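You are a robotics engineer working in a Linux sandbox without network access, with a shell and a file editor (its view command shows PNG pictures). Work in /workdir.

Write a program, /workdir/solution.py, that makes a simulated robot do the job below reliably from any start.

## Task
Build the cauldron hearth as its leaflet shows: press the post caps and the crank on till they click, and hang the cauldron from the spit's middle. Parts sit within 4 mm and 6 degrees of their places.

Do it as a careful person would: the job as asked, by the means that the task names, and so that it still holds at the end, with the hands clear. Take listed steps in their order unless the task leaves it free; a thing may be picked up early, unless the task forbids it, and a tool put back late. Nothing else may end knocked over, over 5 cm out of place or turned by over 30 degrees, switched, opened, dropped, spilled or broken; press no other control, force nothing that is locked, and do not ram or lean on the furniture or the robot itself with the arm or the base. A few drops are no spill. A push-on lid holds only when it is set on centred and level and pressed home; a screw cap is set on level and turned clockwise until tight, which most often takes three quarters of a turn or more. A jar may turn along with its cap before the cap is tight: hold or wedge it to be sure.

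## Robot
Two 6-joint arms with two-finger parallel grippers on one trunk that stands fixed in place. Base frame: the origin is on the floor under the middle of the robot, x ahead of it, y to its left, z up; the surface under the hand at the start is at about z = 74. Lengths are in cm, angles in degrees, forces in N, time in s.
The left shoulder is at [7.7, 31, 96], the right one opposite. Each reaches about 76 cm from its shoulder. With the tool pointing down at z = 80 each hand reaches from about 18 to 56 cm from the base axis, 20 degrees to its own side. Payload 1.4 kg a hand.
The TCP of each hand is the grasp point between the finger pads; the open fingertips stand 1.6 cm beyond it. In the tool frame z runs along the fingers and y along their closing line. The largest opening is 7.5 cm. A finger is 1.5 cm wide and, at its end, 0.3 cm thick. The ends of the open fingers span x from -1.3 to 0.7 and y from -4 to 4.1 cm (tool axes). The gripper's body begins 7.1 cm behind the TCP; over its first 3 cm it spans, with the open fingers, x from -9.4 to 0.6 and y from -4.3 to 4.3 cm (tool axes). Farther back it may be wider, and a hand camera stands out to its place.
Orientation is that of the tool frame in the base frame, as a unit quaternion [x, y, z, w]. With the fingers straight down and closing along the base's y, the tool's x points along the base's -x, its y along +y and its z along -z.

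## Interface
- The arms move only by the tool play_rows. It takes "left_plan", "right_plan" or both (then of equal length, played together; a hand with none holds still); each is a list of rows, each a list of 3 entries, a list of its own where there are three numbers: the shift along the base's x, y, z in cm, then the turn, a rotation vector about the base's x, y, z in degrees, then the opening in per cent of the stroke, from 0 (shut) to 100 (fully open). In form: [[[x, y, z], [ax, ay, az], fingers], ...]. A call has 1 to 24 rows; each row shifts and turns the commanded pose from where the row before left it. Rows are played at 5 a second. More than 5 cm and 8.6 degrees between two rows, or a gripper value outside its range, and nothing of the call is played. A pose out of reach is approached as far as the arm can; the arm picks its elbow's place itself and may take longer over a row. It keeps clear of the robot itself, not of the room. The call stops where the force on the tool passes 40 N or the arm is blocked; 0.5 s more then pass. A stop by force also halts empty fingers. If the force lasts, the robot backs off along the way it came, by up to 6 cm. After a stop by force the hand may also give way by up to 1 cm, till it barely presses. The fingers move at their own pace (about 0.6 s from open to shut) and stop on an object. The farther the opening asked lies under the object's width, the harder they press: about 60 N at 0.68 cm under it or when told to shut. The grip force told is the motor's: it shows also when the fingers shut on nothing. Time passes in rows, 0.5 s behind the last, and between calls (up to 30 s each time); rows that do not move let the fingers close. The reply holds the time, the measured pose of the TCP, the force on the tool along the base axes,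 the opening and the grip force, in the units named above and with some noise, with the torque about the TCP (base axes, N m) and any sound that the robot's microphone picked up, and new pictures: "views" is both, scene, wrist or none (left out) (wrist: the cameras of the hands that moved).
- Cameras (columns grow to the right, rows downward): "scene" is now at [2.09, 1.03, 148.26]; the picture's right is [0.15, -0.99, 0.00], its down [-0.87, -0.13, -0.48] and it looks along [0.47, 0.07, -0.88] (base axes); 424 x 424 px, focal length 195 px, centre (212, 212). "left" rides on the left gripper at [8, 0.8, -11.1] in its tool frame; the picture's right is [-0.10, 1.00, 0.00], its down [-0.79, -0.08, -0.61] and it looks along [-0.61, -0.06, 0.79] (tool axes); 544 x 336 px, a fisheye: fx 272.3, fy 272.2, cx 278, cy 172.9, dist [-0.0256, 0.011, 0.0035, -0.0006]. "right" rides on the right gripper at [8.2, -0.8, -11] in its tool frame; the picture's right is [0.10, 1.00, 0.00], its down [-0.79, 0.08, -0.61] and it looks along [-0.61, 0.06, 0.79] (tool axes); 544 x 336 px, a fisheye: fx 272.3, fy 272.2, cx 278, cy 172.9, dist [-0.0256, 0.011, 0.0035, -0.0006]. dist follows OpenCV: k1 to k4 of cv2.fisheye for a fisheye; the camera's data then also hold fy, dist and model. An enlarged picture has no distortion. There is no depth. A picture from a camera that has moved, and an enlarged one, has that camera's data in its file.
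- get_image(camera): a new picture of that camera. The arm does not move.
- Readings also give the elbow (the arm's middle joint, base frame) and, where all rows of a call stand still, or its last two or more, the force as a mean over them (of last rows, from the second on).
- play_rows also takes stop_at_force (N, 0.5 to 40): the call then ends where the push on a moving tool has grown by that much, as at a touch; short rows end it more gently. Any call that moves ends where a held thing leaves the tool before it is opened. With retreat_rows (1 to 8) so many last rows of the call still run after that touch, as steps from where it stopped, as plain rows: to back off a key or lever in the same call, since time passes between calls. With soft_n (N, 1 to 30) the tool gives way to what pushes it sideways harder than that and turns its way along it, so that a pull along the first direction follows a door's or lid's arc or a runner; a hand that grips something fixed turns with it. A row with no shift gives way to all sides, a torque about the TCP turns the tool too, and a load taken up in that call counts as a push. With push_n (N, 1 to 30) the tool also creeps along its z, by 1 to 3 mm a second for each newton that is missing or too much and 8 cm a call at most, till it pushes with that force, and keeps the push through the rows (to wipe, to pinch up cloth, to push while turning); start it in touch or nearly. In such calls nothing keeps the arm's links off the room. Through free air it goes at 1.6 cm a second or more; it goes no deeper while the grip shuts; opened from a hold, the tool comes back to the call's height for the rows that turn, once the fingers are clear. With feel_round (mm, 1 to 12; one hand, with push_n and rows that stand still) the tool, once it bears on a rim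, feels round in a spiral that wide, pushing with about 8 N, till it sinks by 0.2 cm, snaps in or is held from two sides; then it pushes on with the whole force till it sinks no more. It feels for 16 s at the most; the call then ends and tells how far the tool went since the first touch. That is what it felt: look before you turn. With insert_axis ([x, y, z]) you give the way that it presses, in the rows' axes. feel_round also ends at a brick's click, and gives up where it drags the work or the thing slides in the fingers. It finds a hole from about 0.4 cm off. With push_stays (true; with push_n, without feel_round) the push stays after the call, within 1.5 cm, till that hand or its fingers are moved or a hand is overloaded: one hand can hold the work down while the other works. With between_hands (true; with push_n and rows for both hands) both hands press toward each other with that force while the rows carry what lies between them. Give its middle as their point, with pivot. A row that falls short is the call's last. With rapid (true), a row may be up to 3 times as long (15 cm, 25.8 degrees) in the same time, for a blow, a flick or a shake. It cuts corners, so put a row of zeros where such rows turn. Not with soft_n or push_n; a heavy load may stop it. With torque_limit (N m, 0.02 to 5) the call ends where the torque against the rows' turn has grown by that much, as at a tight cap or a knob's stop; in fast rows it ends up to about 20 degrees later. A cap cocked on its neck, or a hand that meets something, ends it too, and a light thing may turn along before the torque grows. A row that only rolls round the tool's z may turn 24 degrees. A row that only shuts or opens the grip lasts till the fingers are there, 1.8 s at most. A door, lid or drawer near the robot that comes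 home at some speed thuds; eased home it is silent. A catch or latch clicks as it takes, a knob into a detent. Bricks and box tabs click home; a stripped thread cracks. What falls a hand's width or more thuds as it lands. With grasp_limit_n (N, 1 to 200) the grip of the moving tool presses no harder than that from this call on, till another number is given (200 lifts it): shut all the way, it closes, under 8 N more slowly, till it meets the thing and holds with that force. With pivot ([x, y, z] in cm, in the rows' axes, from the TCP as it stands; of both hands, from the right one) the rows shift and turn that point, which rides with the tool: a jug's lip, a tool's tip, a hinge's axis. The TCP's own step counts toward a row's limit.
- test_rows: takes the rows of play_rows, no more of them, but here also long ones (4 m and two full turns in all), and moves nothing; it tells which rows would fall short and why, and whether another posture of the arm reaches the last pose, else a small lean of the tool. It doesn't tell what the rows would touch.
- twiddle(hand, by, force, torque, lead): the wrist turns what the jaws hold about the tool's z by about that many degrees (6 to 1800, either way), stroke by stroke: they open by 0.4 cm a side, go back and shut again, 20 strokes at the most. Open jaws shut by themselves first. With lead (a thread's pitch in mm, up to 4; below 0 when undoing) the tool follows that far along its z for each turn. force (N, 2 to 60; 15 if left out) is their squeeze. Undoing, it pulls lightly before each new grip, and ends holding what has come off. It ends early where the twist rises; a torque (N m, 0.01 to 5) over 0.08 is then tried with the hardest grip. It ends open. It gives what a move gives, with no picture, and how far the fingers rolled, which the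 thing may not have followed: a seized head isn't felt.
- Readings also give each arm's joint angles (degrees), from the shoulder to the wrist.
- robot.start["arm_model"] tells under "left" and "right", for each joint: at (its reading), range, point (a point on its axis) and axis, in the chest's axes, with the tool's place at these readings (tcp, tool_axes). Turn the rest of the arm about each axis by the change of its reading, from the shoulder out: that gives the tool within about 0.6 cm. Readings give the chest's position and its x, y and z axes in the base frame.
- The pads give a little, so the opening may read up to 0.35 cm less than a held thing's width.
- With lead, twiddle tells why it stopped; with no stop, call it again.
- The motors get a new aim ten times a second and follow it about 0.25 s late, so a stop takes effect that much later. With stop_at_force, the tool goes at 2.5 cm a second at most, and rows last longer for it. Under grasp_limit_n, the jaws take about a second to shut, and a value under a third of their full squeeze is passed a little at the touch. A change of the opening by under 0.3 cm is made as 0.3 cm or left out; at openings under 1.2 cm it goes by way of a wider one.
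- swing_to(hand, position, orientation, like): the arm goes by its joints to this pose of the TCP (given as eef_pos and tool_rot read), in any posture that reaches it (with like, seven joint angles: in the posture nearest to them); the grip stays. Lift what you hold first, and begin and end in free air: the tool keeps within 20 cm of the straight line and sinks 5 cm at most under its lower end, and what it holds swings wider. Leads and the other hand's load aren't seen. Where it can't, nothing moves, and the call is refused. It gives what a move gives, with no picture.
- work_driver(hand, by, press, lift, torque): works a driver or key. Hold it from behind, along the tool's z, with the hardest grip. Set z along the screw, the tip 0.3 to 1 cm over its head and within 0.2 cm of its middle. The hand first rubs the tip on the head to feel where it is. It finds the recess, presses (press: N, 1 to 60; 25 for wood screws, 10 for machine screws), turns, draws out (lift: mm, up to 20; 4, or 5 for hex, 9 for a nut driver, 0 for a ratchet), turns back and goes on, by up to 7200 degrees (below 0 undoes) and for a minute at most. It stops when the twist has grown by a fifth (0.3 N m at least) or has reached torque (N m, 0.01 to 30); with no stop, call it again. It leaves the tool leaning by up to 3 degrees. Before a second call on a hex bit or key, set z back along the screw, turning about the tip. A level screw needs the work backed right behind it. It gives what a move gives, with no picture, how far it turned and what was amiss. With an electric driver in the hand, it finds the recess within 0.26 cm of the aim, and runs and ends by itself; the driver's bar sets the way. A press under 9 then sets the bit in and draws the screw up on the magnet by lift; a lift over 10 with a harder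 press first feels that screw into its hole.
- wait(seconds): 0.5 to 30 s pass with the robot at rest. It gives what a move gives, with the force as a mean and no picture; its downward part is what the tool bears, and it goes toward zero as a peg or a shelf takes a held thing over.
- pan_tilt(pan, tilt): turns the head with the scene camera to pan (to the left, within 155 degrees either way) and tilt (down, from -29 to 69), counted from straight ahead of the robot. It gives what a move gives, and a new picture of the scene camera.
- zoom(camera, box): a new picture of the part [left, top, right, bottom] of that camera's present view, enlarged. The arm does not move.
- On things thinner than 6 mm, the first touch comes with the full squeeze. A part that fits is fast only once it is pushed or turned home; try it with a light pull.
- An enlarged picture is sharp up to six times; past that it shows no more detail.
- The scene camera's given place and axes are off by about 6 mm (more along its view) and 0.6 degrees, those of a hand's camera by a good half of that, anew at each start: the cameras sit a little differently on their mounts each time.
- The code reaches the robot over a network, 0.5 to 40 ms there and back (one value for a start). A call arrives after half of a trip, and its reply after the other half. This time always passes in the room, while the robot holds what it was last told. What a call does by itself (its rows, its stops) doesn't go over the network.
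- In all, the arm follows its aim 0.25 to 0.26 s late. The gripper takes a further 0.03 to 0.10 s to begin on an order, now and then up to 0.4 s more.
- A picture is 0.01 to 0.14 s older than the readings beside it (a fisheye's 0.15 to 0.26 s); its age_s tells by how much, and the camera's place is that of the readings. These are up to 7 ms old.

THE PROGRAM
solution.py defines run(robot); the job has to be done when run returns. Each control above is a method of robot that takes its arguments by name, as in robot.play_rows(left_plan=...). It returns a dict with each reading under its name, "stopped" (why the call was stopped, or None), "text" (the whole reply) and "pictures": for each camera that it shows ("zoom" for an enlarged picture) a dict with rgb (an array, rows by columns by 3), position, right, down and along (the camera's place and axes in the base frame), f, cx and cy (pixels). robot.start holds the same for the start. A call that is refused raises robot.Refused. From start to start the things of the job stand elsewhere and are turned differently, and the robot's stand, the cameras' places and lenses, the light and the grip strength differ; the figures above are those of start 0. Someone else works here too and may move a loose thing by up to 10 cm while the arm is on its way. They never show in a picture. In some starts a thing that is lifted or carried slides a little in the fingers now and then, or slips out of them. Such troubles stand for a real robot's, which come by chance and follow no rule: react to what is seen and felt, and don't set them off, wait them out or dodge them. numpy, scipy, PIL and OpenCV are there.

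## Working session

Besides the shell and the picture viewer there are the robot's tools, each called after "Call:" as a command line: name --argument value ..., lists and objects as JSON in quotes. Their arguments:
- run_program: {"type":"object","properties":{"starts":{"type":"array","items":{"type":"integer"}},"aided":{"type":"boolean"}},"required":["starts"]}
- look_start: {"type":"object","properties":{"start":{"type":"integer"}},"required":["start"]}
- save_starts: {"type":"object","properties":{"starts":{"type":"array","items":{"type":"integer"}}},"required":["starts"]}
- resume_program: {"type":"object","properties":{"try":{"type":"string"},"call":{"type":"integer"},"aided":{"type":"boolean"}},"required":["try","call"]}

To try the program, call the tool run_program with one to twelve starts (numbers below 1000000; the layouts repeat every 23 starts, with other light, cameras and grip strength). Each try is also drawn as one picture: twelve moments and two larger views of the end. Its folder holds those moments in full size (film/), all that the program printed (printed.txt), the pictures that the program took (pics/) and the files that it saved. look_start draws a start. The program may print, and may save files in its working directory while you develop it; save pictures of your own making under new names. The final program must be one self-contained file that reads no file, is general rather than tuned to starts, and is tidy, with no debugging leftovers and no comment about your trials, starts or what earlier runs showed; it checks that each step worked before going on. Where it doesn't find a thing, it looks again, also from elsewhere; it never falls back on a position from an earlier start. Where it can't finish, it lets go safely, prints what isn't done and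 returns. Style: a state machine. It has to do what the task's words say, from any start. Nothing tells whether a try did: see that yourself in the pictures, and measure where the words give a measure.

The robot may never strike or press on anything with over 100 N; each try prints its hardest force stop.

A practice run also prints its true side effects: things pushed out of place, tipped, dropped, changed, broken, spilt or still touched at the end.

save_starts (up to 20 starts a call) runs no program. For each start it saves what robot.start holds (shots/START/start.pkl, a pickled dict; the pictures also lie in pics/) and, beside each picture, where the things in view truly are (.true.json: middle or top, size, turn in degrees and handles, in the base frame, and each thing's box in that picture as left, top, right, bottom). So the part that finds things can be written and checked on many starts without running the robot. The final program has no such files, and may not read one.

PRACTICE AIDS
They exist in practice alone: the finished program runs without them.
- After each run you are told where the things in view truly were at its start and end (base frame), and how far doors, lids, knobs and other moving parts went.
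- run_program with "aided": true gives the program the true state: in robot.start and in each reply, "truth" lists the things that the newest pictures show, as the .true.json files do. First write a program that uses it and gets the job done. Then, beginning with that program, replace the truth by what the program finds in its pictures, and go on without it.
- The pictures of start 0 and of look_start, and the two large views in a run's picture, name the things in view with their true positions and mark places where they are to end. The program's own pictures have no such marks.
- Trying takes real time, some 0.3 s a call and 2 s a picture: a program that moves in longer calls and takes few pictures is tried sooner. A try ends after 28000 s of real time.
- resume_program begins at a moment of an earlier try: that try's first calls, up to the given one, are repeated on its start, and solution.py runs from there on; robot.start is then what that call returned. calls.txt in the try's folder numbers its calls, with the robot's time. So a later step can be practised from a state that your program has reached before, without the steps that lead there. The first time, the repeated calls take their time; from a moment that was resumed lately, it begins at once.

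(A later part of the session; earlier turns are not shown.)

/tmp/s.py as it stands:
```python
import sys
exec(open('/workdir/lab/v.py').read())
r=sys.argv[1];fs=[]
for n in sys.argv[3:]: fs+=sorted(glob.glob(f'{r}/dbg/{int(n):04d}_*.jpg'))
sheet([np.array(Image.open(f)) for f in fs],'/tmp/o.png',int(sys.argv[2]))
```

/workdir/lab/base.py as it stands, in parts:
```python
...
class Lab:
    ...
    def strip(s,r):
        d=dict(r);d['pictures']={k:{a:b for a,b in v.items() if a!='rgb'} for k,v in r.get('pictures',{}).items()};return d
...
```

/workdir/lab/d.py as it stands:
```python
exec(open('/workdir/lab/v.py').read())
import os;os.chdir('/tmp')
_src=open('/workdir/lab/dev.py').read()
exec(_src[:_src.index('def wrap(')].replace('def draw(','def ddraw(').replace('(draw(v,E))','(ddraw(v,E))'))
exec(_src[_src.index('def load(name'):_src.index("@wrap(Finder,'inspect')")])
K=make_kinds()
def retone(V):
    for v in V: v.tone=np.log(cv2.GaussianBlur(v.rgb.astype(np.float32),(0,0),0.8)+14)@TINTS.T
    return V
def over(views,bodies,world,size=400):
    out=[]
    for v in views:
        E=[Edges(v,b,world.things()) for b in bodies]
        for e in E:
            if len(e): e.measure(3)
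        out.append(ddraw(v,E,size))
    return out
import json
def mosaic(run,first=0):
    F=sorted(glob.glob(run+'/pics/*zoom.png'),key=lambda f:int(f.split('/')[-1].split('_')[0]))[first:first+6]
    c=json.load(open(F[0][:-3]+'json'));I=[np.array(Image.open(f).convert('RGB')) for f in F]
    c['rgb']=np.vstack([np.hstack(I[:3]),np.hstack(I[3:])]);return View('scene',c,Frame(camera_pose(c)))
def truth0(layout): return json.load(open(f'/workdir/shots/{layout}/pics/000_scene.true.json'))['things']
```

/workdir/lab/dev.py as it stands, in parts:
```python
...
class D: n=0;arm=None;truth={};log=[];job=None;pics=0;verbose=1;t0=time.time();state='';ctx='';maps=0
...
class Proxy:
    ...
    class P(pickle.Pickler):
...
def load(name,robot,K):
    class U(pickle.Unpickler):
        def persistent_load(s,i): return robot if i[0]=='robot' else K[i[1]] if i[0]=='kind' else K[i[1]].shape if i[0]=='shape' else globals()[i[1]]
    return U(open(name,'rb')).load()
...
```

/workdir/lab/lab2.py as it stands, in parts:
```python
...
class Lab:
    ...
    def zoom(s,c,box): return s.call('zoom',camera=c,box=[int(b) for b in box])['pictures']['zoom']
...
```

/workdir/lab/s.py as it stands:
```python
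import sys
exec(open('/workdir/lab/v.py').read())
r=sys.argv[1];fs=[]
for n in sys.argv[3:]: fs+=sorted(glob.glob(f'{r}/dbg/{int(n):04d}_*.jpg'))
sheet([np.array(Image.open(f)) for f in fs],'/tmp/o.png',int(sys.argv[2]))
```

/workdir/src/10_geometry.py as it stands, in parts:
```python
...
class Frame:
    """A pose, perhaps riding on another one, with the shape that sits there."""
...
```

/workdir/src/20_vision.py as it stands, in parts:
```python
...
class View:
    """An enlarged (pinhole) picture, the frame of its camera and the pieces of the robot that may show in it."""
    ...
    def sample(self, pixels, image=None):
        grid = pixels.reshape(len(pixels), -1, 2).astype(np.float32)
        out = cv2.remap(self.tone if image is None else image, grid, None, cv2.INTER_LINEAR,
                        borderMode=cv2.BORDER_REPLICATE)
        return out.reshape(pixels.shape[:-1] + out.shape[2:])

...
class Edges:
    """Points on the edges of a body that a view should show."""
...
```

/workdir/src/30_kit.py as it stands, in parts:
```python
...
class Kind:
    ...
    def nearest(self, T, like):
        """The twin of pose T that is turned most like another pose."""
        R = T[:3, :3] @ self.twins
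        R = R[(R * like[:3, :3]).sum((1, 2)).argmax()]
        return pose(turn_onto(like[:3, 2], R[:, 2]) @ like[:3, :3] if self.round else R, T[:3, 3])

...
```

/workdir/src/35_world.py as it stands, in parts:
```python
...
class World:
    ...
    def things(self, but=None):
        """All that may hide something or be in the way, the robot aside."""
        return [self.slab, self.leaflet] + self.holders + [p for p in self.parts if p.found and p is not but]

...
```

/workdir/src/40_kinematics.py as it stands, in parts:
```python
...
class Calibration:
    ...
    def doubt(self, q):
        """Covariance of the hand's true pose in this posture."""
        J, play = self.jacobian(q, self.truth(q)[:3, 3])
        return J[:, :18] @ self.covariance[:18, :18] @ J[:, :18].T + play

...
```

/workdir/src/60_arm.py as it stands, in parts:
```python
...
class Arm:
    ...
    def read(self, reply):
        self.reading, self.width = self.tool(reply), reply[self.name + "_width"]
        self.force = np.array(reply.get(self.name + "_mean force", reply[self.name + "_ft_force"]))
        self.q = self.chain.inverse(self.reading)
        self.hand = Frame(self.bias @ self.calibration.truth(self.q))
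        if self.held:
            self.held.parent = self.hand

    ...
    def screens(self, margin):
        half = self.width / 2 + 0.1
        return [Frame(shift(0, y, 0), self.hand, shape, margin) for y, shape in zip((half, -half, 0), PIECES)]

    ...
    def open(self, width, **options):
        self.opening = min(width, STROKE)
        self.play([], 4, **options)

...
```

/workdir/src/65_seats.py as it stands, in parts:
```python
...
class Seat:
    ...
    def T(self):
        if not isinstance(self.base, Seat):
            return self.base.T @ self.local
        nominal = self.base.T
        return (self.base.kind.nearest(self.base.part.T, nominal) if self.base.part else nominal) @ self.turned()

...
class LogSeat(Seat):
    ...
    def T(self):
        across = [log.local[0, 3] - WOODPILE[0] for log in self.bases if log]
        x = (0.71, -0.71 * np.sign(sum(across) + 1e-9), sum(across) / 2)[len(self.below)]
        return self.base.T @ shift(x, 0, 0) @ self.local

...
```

```bash
cd /workdir; awk '$1>=300' runs/023_start3/full.txt | cut -c1-170 | head -150
```

```text
300 - release 2s
301 see toadstool [0.92 0.91] h 0.07 p 0.06 0.9 e [0.02 0.1 0.04] tilt 0.1/0 ray 0.4%
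301 placed toadstool [0.03 0.09 0.04] [-0.1 0.1 0.] e [0.02 0.1 0.04] tilt 0.1/0 ray 0.4% 290s
301 - choose 0s
301 plan pumpkin left w 3.30 pad [0. 0. 3.] z [0.2 -0.5 -0.9] off 4.50
305 see pumpkin [0. 0.73] h 0.07 p 0.16 2.0 e [-0.22 -0.31 0.11] tilt 0.7/0 ray 0.6%
307 see pumpkin [0. 0.77] h 0.04 p 0.04 0.7 e [-0.23 -0.31 0.13] tilt 0.7/0 ray 0.7%
313 - pick 13s
314 see pumpkin [0. 0.84] h 0.00 p 0.02 1.9 e [-0.16 -0.29 0.15] tilt 1.0/0 ray 0.9%
315 - carry 2s
317 see pumpkin [0.92 0.86] h 0.04 p 0.04 0.4 e [0.1 -0.09 -0.02] tilt 0.3/1 ray 0.9%
318 at [0.19 0.11 3.12] [9.7 -9.8 -0.] F [-0.1 0.2 0.5] w 3.22
320 see pumpkin [0.9 0.82] h 0.16 p 0.04 0.4 e [0.12 -0.1 -0.11] tilt 13.8/14 ray 1.3%
321 at [0.23 0.14 2.39] [9.8 -9.7 -0.] F [0. -0.1 0.3] w 3.22
322 at [0.19 0.25 2.25] [10. -10.1 -0.] F [1. -0.3 0.1] w 3.22
324 see pumpkin [0.9 0.83] h 0.03 p 0.02 0.5 e [0.14 -0.16 -0.09] tilt 14.1/14 ray 1.6%
325 at [0.17 0.24 2.02] [10.1 -10. -0.] F [0.1 -0. 0.6] w 3.22
326 at [0.12 0.19 1.51] [9.7 -9.7 -0.] F [-0.8 0.4 2.4] w 3.22
327 at [-0.12 -0.42 1.53] [9.3 -9.8 -0.] F [1.7 1. 2.9] w 3.22
328 at [0.09 -0.05 0.65] [-0.2 -0.2 0.] F [0.8 -1.2 0.5] w 3.22
328 - insert 11s
329 at [0.12 -0.1 0.04] [-0.2 -0.1 0.] F [0.4 -0.2 0.6] w 3.22
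330 at [0.12 -0.08 -0.06] [-0.2 -0.1 0.] F [0.1 -0.4 -0.1] w 3.22
331 see pumpkin [0.9 0.82] h 0.07 p 0.03 1.0 e [0.07 -0.11 -0.09] tilt 1.3/0 ray 1.1%
332 at [0.1 -0.12 -0.14] [-0.3 -0.1 0.] F [0.4 -0.4 3.3] w 3.22
332 - push 4s
333 at [0.17 -0.19 -0.07] [-0.3 -0.3 0.] F [-1. 0.9 0.2] w 3.22
334 at [0.24 -0.29 -0.04] [-0.6 -0.3 0.] F [-0.7 0.2 0.1] w 4.00
335 - release 2s
336 see pumpkin [0.89 0.74] h 0.08 p 0.10 1.2 e [0.17 -0.19 -0.08] tilt 1.3/0 ray 1.4%
336 placed pumpkin [0.23 -0.24 -0.13] [-1. -0.8 0.] e [0.17 -0.19 -0.08] tilt 1.3/0 ray 1.4% 322s
336 - choose 0s
336 plan post left w 2.00 pad [0. 0. 6.] z [0.8 -0. -0.6] off 4.50
339 see post [0. 0.91] h 0.06 p 0.34 2.6 e [0.66 0.14 -0.06] tilt 2.6/0 ray 3.6%
341 see post [0. 0.98] h 0.10 p 0.11 0.5 e [0.7 -0. -0.06] tilt 3.0/0 ray 4.4%
346 - pick 13s
347 see post [0. 0.86] h 0.00 p 0.07 1.1 e [0.45 0.09 -0.1] tilt 4.1/3 ray 3.1%
349 - carry 5s
351 see post [0.81 0.9] h 0.07 p 0.30 1.1 e [0.04 -0.33 0.04] tilt 1.1/1 ray 2.3%
352 at [0.26 0.37 2.92] [10.9 -8.3 -0.2] F [1.2 0. -0.4] w 1.92
354 see post [0.82 0.91] h 0.03 p 0.02 0.5 e [0.01 -0.23 0.03] tilt 13.3/12 ray 1.6%
355 at [0.28 0.37 2.4] [11.4 -8.6 -0.5] F [-0.2 0.3 0.1] w 1.92
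357 see post [0.84 0.9] h 0.03 p 0.02 0.2 e [-0.01 -0.19 -0.01] tilt 14.0/13 ray 1.3%
358 at [0.3 0.34 2.05] [11.2 -8.4 0.1] F [-0.1 0.4 0.] w 1.92
359 at [0.26 0.38 1.65] [11.2 -8.4 0.1] F [0.2 -0.2 3.7] w 1.92
360 at [-0.21 -0.19 1.35] [11. -8.1 -0.1] F [2.9 2. 0.5] w 1.92
361 at [-0.06 0.16 0.14] [0.9 0.1 -0.1] F [0.6 -0.6 0.3] w 1.92
361 - insert 12s
362 at [0.06 0.07 0.03] [0.4 -0.2 0.] F [0.2 0.5 1.] w 1.92
364 see post [0.8 0.89] h 0.16 p 0.01 0.3 e [0.03 -0.17 0.05] tilt 0.7/1 ray 1.2%
365 at [-0.01 -0.02 0.01] [0.3 -0.2 -0.3] F [-0.8 -0.2 3.2] w 1.92
365 - push 4s
366 at [0.04 -0.1 0.08] [0.3 -0.3 -0.2] F [-0. 0.2 -0.1] w 1.92
367 at [0.03 -0.11 0.08] [0.3 -0.2 -0.4] F [0. 0. 0.2] w 2.73
368 - release 3s
369 see post [0.8 0.92] h 0.06 p 0.14 2.2 e [0. -0.56 -0.04] tilt 2.6/0 ray 3.1%
369 placed post [0.01 -0.2 -0.03] [2.6 -0.2 -0.4] e [0. -0.56 -0.04] tilt 2.6/0 ray 3.1% 359s
369 - choose 0s
369 plan post left w 1.20 pad [-0.3 0. 6.2] z [0.8 -0. -0.6] off 4.50
372 see post [0. 0.99] h 0.02 p 0.22 3.8 e [0.77 -0.03 -0.12] tilt 3.7/0 ray 4.1%
374 see post [0. 1.] h 0.03 p 0.03 0.5 e [0.81 -0.06 -0.11] tilt 3.8/0 ray 5.0%
379 - pick 12s
380 see post [0. 0.97] h 0.00 p 0.04 1.0 e [0.48 0. -0.03] tilt 4.4/3 ray 3.3%
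381 - carry 7s
383 see post [0.9 0.93] h 0.05 p 0.18 1.3 e [0.03 0.03 0.06] tilt 1.3/1 ray 0.2%
384 at [0.41 -0.37 2.99] [-11.4 -8.6 -0.1] F [0.2 -0.6 0.2] w 1.12
386 see post [0.89 0.93] h 0.11 p 0.05 0.8 e [0.28 0.02 0.01] tilt 13.9/14 ray 1.9%
387 at [0.25 -0.33 2.25] [-11.2 -8.1 0.1] F [-0.2 0.6 0.3] w 1.12
389 see post [0.86 0.92] h 0.23 p 0.02 0.3 e [0.19 -0.01 -0.02] tilt 14.0/14 ray 1.3%
390 at [0.24 -0.3 1.96] [-11.1 -8.2 0.] F [0. 0.6 -0.] w 1.12
391 at [0.17 -0.4 1.54] [-11.1 -8.3 -0.1] F [0. 0.4 2.7] w 1.12
392 at [0.19 0.22 1.43] [-11.1 -8.7 0.1] F [3.3 -2.9 0.5] w 1.12
393 at [0.15 -0.02 0.59] [-0.1 -0.3 -0.] F [2. -0.5 0.3] w 1.12
393 - insert 13s
394 at [0.25 -0.03 0.12] [-0. -0.6 0.1] F [0.3 0.2 0.4] w 1.12
396 see post [0.82 0.92] h 0.04 p 0.06 0.8 e [0.33 -0.01 -0.1] tilt 0.3/1 ray 2.3%
397 at [0.13 -0.04 -0.06] [-0.2 -0.1 0.] F [1.7 -0.4 0.6] w 1.12
397 - push 4s
398 at [0.26 0.01 0.01] [0.1 -0.4 0.1] F [-0.8 0.9 -0.1] w 1.12
399 at [0.26 0.01 0.02] [0.1 -0.4 0.1] F [-0. 0.3 0.2] w 1.92
400 - release 2s
401 see post [0.86 0.94] h 0.05 p 0.14 5.0 e [1.02 -0.02 -0.01] tilt 4.6/0 ray 5.5%
401 placed post [0.4 -0. 0.01] [0. 4.6 0.5] e [1.02 -0.02 -0.01] tilt 4.6/0 ray 5.5% 398s
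401 - choose 0s
401 plan spit right w 0.80 pad [0. 0. -2.2] z [0.2 -0.3 -1.] off 3.00
405 see spit [0.76 0.76] h 0.05 p 0.07 0.5 e [-0.13 0.01 -0.03] tilt 89.9/90 ray -0.4%
407 see spit [0.86 0.76] h 0.13 p 0.07 0.3 e [-0.08 -0.03 0. ] tilt 89.9/90 ray -0.3%
413 - pick 13s
414 see spit [0.95 0.88] h 0.03 p 0.07 0.2 e [-0.11 -0.03 0.11] tilt 90.1/90 ray -0.9%
416 - carry 8s
418 see spit [0.9 0.82 0.97 0.28] h 0.09 p 0.05 0.9 e [0.03 0.02 0.03] tilt 91.2/89 ray 0.0%
419 at [0.02 -0. 2.83] [-0.1 -0. -0.4] F [-0.7 -0.5 -0.4] w 0.68
421 see spit [0.91 0.86 0.98 0.28] h 0.12 p 0.00 0.2 e [0.02 0. 0.05] tilt 90.5/90 ray -0.1%
422 at [-0.12 -0.02 1.88] [-0.3 -0. 0.1] F [-0.5 -0.7 -0.5] w 0.68
423 at [0.08 0.1 2.12] [0.3 0. 0.] F [0.2 0.6 -0.7] w 0.68
424 at [-0.01 -0.05 1.97] [-0.2 -0. 0.1] F [-1. -1.2 -0.7] w 0.68
425 at [0.03 0.07 2.3] [0.1 0. -0.] F [-0.3 -0.4 -0.5] w 0.68
426 at [0.02 0.02 2.21] [0.1 0. -0.] F [0.1 0.3 -0.5] w 0.68
428 see spit [0.92 0.83 0.94 0.29] h 0.11 p 0.02 0.5 e [0.02 0.01 -0.03] tilt 90.0/90 ray 0.2%
429 at [-0. 0.07 1.83] [0.1 0. 0.2] F [0.4 0.3 -0.2] w 0.68
430 at [0.07 0.2 1.23] [0.6 0.1 0.3] F [0.4 -0.1 0.5] w 0.68
431 at [0.17 0.08 1.04] [0.4 0. -0.4] F [-0.4 -0.8 -0.] w 0.68
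432 at [-0.04 -0.16 0.65] [-0.2 -0. -0.4] F [-0. 0.4 -0.3] w 0.68
432 - insert 12s
433 at [-0.17 -0.14 -0.28] [-0.1 -0. -0.2] F [-0.2 -0.8 0.6] w 0.68
434 at [-0.03 -0.18 -0.24] [-0.3 -0. -0.2] F [0.3 0.3 -0.2] w 0.68
436 see spit [0.89 0.83 0.82 0.23] h 0.04 p 0.05 0.5 e [0.09 0.1 -0.03] tilt 90.0/90 ray 0.8%
437 at [-0.17 -0.08 -0.35] [0.3 0. -0.2] F [-0.1 -0.5 1.7] w 0.68
437 - push 6s
438 at [-0.11 0.03 -0.28] [0.8 0.1 -0.3] F [0.9 1. -0.2] w 0.68
439 at [-0.12 -0.02 -0.25] [0.6 0.1 -0.4] F [-0.5 -1. -0.1] w 1.49
440 - release 2s
441 see spit [0.83 0.3 0.62 0.26] h 0.21 p 0.05 4.5 e [-0.03 -1.02 4.62] tilt 92.4/128 ray -18.4%
441 - recover 0s
441 end 439s
```

View /workdir/runs/023_start3/film.png

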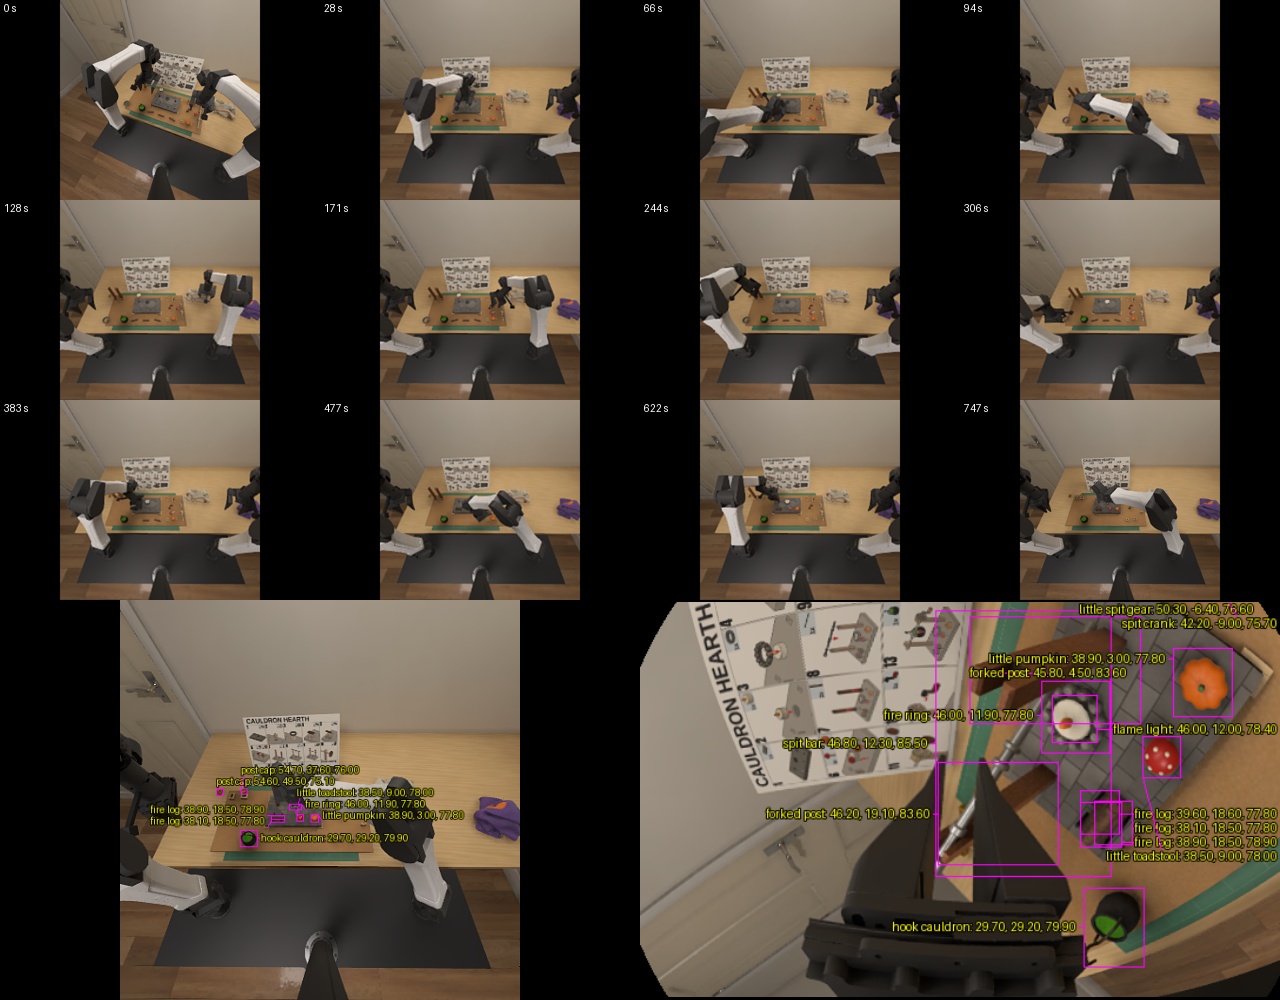

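```bash
cd /workdir; python3 lab/s.py runs/023_start3 4 339 341 369 372 374 401 418 428; ls runs/023_start3/dbg | tail -20
```

```text
0383_1.jpg
0386_0.jpg
0386_1.jpg
0389_0.jpg
0389_1.jpg
0396_0.jpg
0396_1.jpg
0401_0.jpg
0405_0.jpg
0407_0.jpg
0414_0.jpg
0418_0.jpg
0418_1.jpg
0421_0.jpg
0421_1.jpg
0428_0.jpg
0428_1.jpg
0436_0.jpg
0436_1.jpg
0441_0.jpg
```

View /tmp/o.png

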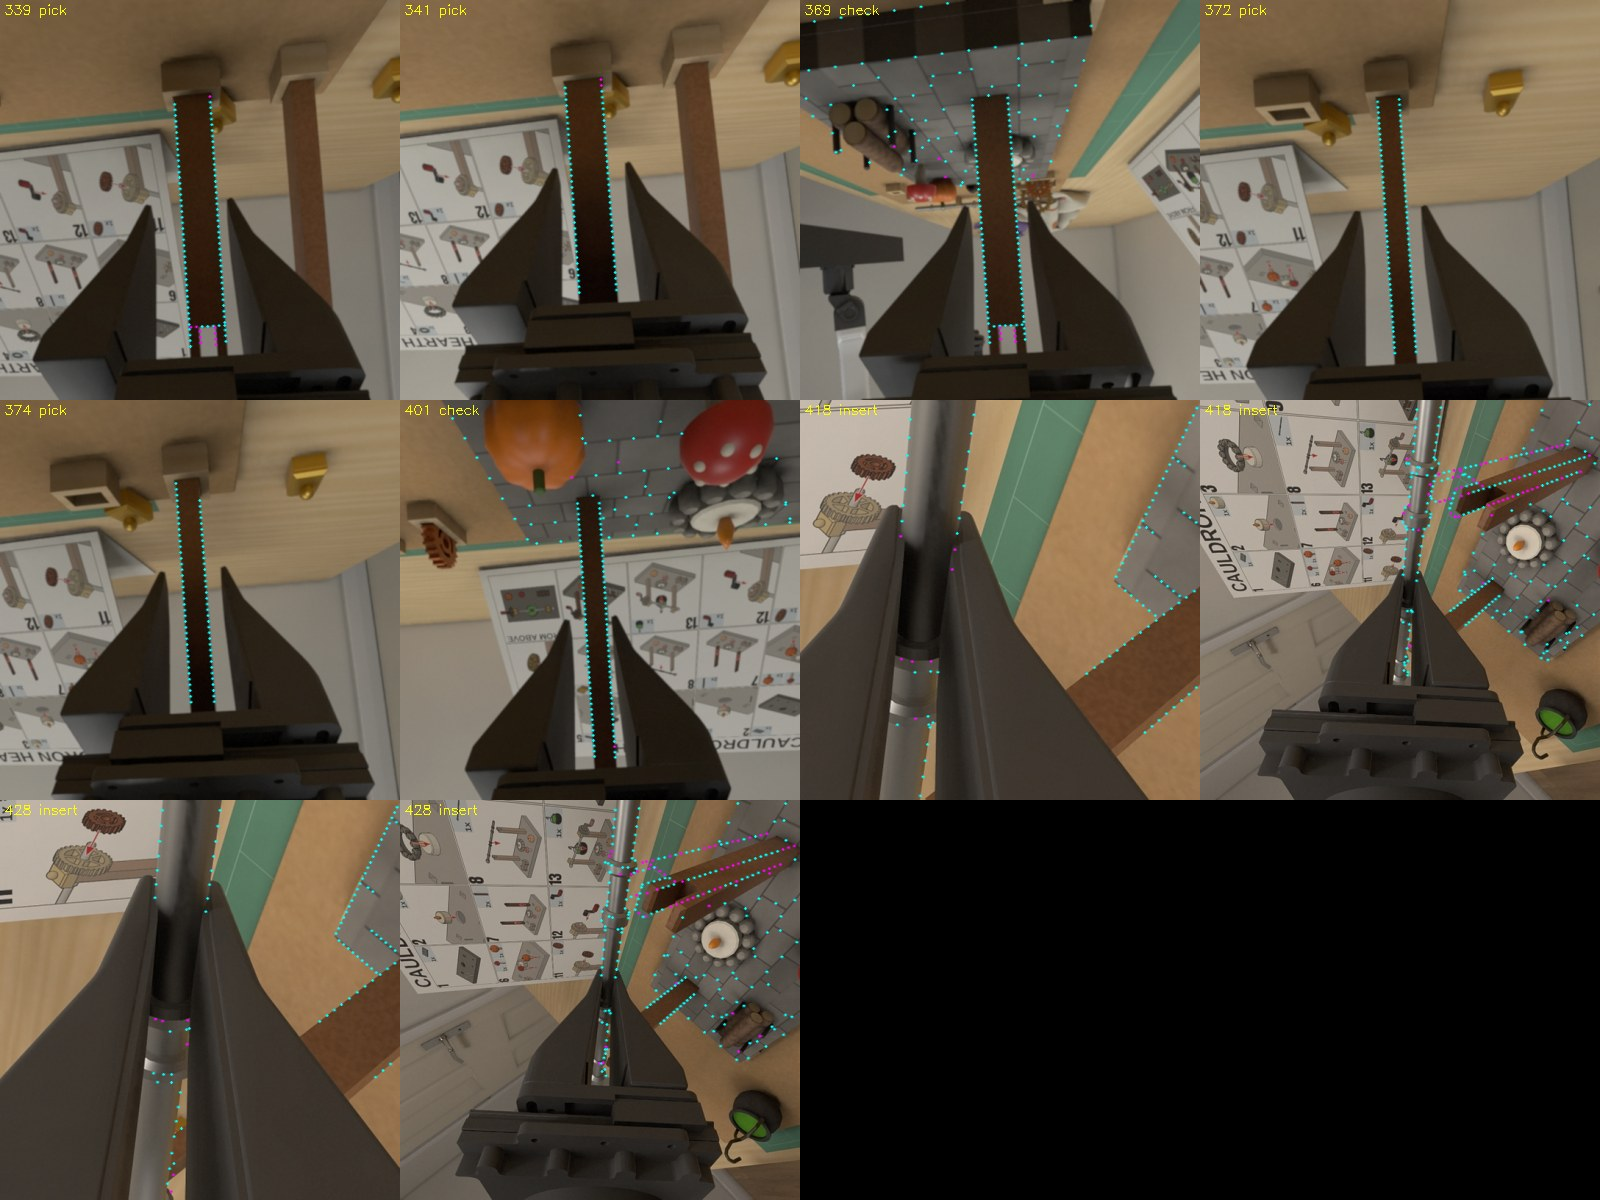

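```bash
cd /workdir; ls runs/023_start3/pics | tail -12; ls runs/023_start3/ck | tail -12; tail -5 runs/023_start3/calls.txt | cut -c1-150; grep -n "zoom" runs/023_start3/calls.txt | wc -l; ls runs/023_start3/pics/*zoom.png | wc -l; cat runs/023_start3/pics/$(ls runs/023_start3/pics | tail -2 | head -1) | head -c 600; cat lab/v.py | head -70
```

```text
465_zoom.json
465_zoom.png
471_zoom.json
471_zoom.png
472_zoom.json
472_zoom.png
480_zoom.json
480_zoom.png
481_zoom.json
481_zoom.png
486_zoom.json
486_zoom.png
0346_carry.pkl
0349_insert.pkl
0361_push.pkl
0369_choose.pkl
0379_carry.pkl
0381_insert.pkl
0393_push.pkl
0401_choose.pkl
0413_carry.pkl
0416_insert.pkl
0432_push.pkl
0441_recover.pkl
437 742.2 s play_rows
438 743.5 s play_rows
439 744.8 s play_rows
440 746.9 s play_rows
441 746.9 s zoom
163
163
{"position": [40.29, -1.78, 100.88], "right": [-0.684, -0.1967, -0.7024], "down": [-0.6601, 0.5767, 0.4813], "along": [0.3104, 0.7929, -0.5243], "f": 334.1, "cx": 274.1, "cy": 300.8, "age_s": 0.233}import glob,pickle,sys
for _f in [f.split('/')[-1][:-3] for f in sorted(glob.glob('/workdir/src/*.py'))]:
    exec(compile(open(f'/workdir/src/{_f}.py').read(),_f,'exec'))
from PIL import Image
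np.set_printoptions(precision=2,suppress=True,linewidth=170)
def loadv(run):
    log=pickle.load(open(run+'/log.pkl','rb'))
    F=sorted(glob.glob(run+'/pics/*zoom.png'),key=lambda f:int(f.split('/')[-1].split('_')[0]));out=[]
    for f,n in zip(F,[n for n in sorted(log) if n>0 and log[n]['call'][0]=='zoom']):
        e=log[n];c=dict(e['pictures']['zoom']);c['rgb']=np.array(Image.open(f).convert('RGB'))
        T=pose(Rotation.from_matrix(np.c_[c['right'],c['down'],c['along']]).as_matrix(),c['position'])
        v=View(c,Frame(T));v.T0=T.copy();v.cam=e['call'][1]['camera'];v.state=e['state'];v.n=n;v.tag=e.get('tag');out.append(v)
    return log,out
def draw(view,edges,scale=2,crop=None,pad=25):
    im=cv2.resize(view.rgb,None,fx=scale,fy=scale,interpolation=cv2.INTER_CUBIC)
    for e in edges:
        if e.view is not view or not len(e): continue
        good=np.abs(e.miss())<1.2 if hasattr(e,'found') else np.ones(len(e),bool)
        for p,g in zip(e.pixels,good):
            cv2.circle(im,tuple(np.round(((p+.5)*scale-.5)*16).astype(int)),14,(0,255,255) if g else (255,0,255),-1,cv2.LINE_AA,4)
    if crop:
        P=np.vstack([e.pixels for e in edges if e.view is view and len(e)]);lo=np.maximum((P.min(0)-pad)*scale,0).astype(int);hi=((P.max(0)+pad)*scale).astype(int)
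        im=im[lo[1]:hi[1],lo[0]:hi[0]]
    return im
def sheet(ims,fn,cols=3,size=None):
    if size: ims=[cv2.resize(i,None,fx=size/max(i.shape[:2]),fy=size/max(i.shape[:2]),interpolation=cv2.INTER_AREA if size<max(i.shape[:2]) else cv2.INTER_CUBIC) for i in ims]
    w=max(i.shape[1] for i in ims);h=max(i.shape[0] for i in ims);M=np.zeros((h*((len(ims)+cols-1)//cols),w*cols,3),np.uint8)
    for k,i in enumerate(ims): M[k//cols*h:k//cols*h+i.shape[0],k%cols*w:k%cols*w+i.shape[1]]=i
    Image.fromarray(M).save(fn)
def loadt(run):
    log,V=loadv(run)
    for v in V:
        if v.cam!='scene': v.hand=Frame(v.state[v.cam+'_true'].copy());v.camera=Frame(v.state[v.cam+'_mount'].copy(),v.hand)
    return log,V
def rect(v,o,a,b,ra,rb,ppc,grid=1,title=''):
    o,a,b=map(lambda x:np.array(x,float),(o,a,b))
    us=ra[0]+(np.arange(int((ra[1]-ra[0])*ppc))+.5)/ppc;vs=rb[1]-(np.arange(int((rb[1]-rb[0])*ppc))+.5)/ppc
    uv=v.project(o+us[None,:,None]*a+vs[:,None,None]*b).astype(np.float32)
    im=cv2.remap((255*(v.rgb/255.)**.7).astype(np.uint8),uv,None,cv2.INTER_CUBIC);ov=im.copy()
    for u in np.arange(np.ceil(ra[0]/grid)*grid,ra[1],grid):
        x=int(round((u-ra[0])*ppc-.5));cv2.line(ov,(x,0),(x,im.shape[0]),(0,255,255));cv2.putText(im,'%g'%u,(x+1,10),0,.35,(255,255,255))
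    for w in np.arange(np.ceil(rb[0]/grid)*grid,rb[1],grid):
        y=int(round((rb[1]-w)*ppc-.5));cv2.line(ov,(0,y),(im.shape[1],y),(0,255,255));cv2.putText(im,'%g'%w,(1,y-1),0,.35,(255,255,255))
    im=cv2.addWeighted(im,.72,ov,.28,0);cv2.putText(im,title,(20,25),0,.5,(255,255,0));return im
def facing(v,p): 
    d=np.array(p)-v.camera.T[:3,3];return unit(np.cross(d,EZ))
def pack(ims,fn,W=1500):
    x=y=h=0;P=[]
    for i in ims:
        if x+i.shape[1]>W: x=0;y+=h;h=0
        P.append((x,y));x+=i.shape[1]+3;h=max(h,i.shape[0]+3)
    M=np.zeros((y+h,W,3),np.uint8)
    for (x,y),i in zip(P,ims): M[y:y+i.shape[0],x:x+i.shape[1]]=i
    Image.fromarray(M).save(fn)
def plot(x,y,c=None,title='',xl=None,yl=None,size=(260,260),line=False):
    x,y=np.asarray(x,float),np.asarray(y,float);W,H=size;im=np.full((H,W,3),255,np.uint8)
    xl=xl or (x.min()-1e-9,x.max()+1e-9);yl=yl or (y.min()-1e-9,y.max()+1e-9)
    X=lambda x:25+(x-xl[0])/(xl[1]-xl[0])*(W-30);Y=lambda y:H-15-(y-yl[0])/(yl[1]-yl[0])*(H-30)
    def ticks(a,b):
        s=10**np.floor(np.log10((b-a)/2));s*=[k for k in(.5,1,2,5) if (b-a)/s/k<8][0];return np.arange(np.ceil(a/s)*s,b,s)
    for t in ticks(*xl): cv2.line(im,(int(X(t)),15),(int(X(t)),H-15),(215,)*3);cv2.putText(im,'%g'%round(t,4),(int(X(t))-8,H-3),0,.33,(0,0,0))
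    for t in ticks(*yl): cv2.line(im,(25,int(Y(t))),(W-5,int(Y(t))),(215,)*3);cv2.putText(im,'%g'%round(t,4),(0,int(Y(t))+3),0,.33,(0,0,0))
    P=[(0,0,255),(255,0,0),(0,150,0),(255,150,0),(150,0,150),(0,170,170),(0,0,0)];c=np.zeros(len(x),int) if c is None else np.asarray(c,int)
    for i,(a,b) in enumerate(zip(x,y)):
        if np.isfinite(a+b):
            cv2.circle(im,(int(X(a)),int(Y(b))),2,P[c[i]%7],-1)
            if line and i and c[i]==c[i-1]: cv2.line(im,(int(X(x[i-1])),int(Y(y[i-1]))),(int(X(a)),int(Y(b))),P[c[i]%7])
    cv2.putText(im,title,(30,11),0,.4,(0,0,0));return im
```

```bash
cd /workdir; cat >> lab/d.py <<'E'
def pic(run,call):
    Z=[int(l.split()[0]) for l in open(run+'/calls.txt') if l.strip().endswith('zoom')]
    f=sorted(glob.glob(run+'/pics/*zoom.png'),key=lambda f:int(f.split('/')[-1].split('_')[0]))[Z.index(call)]
    c=json.load(open(f[:-3]+'json'));c['rgb']=np.array(Image.open(f).convert('RGB'));return c
def hview(run,call,arm):
    v=View(arm.name,pic(run,call),Frame(arm.calibration.mount,arm.hand),arm.screens(0.1)+arm.other.screens(0.4));v.doubt=arm.calibration.doubt(arm.q);return v
E
cat > /tmp/a.py <<'E'
exec(open('/workdir/lab/d.py').read())
run='/workdir/runs/023_start3'
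ims=[]
for n in (369,401):
    job,_,_,off=load(run+'/ck/%04d_choose.pkl'%n,None,K);D.job=job
    v=hview(run,n,job.arm);print(v.size,v.f)
    part=job.part;est=part.T.copy();part.T=part.kind.nearest(job.seat.T,est)
    e=Edges(v,part,job.world.things())
    for z in (3.5,7,9,12):
        k=np.flatnonzero(e.contour&(np.abs(e.points[:,2]-z)<0.5))
        for side in (1,-1):
            kk=k[np.sign(e.normal[k,0])==side]
            if not len(kk): continue
            st=np.arange(-6,6.1,.5);P=v.sample(e.pixels[kk,None]+st[None,:,None]*e.normal[kk,None],v.rgb.astype(np.float32)).mean((0,2))
            a,b=P[:3].mean(),P[-3:].mean()
            def mid(g): 
                G=(g(P)-g(a))/(g(b)-g(a));return 6.25-G.sum()*.5
            print(n,z,side,int(a),int(b),'log %.2f srgb %.2f lin %.2f'%(mid(lambda x:np.log(x+14)),mid(lambda x:x),mid(lambda x:x**2.2)),P[6:-6:2].astype(int))
E
python3 /tmp/a.py
```

```text
[544 544] 419.5
369 3.5 1 23 42 log 0.17 srgb 0.33 lin 0.62 [24 24 26 31 37 40 41]
369 3.5 -1 23 82 log -0.90 srgb -0.62 lin -0.20 [23 29 47 68 78 80 80]
369 7 1 28 90 log 0.05 srgb 0.26 lin 0.55 [28 28 33 51 75 89 91]
369 7 -1 28 62 log -2.70 srgb -3.13 lin -4.10 [28 34 50 68 77 77 74]
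369 9 1 25 76 log 0.35 srgb 0.65 lin 1.12 [24 25 29 43 60 69 72]
369 9 -1 24 94 log -0.63 srgb -0.21 lin 0.40 [24 30 48 69 82 87 89]
369 12 1 20 114 log -0.28 srgb 0.07 lin 0.52 [ 20  22  34  65  97 112 115]
369 12 -1 19 110 log -1.27 srgb -0.90 lin -0.43 [ 21  32  61  92 107 110 110]
[544 544] 421.2
401 3.5 1 14 58 log -0.79 srgb -0.57 lin -0.23 [14 17 28 45 56 59 59]
401 3.5 -1 13 64 log -0.49 srgb -0.24 lin 0.11 [13 14 24 42 58 64 65]
401 7 1 18 66 log 0.34 srgb 0.84 lin 1.63 [18 20 27 39 49 54 56]
401 7 -1 18 46 log -4.58 srgb -6.76 lin -13.48 [17 21 36 61 82 89 85]
401 9 1 15 85 log -2.42 srgb -3.33 lin -6.06 [ 15  22  49  88 116 124 126]
401 9 -1 16 135 log -0.95 srgb -0.50 lin 0.03 [ 17  25  55  97 126 135 135]
401 12 1 10 133 log -1.02 srgb -0.57 lin -0.10 [ 10  19  49  92 124 135 136]
401 12 -1 10 100 log -1.43 srgb -1.17 lin -0.99 [ 11  21  50  85 106 109 106]
```

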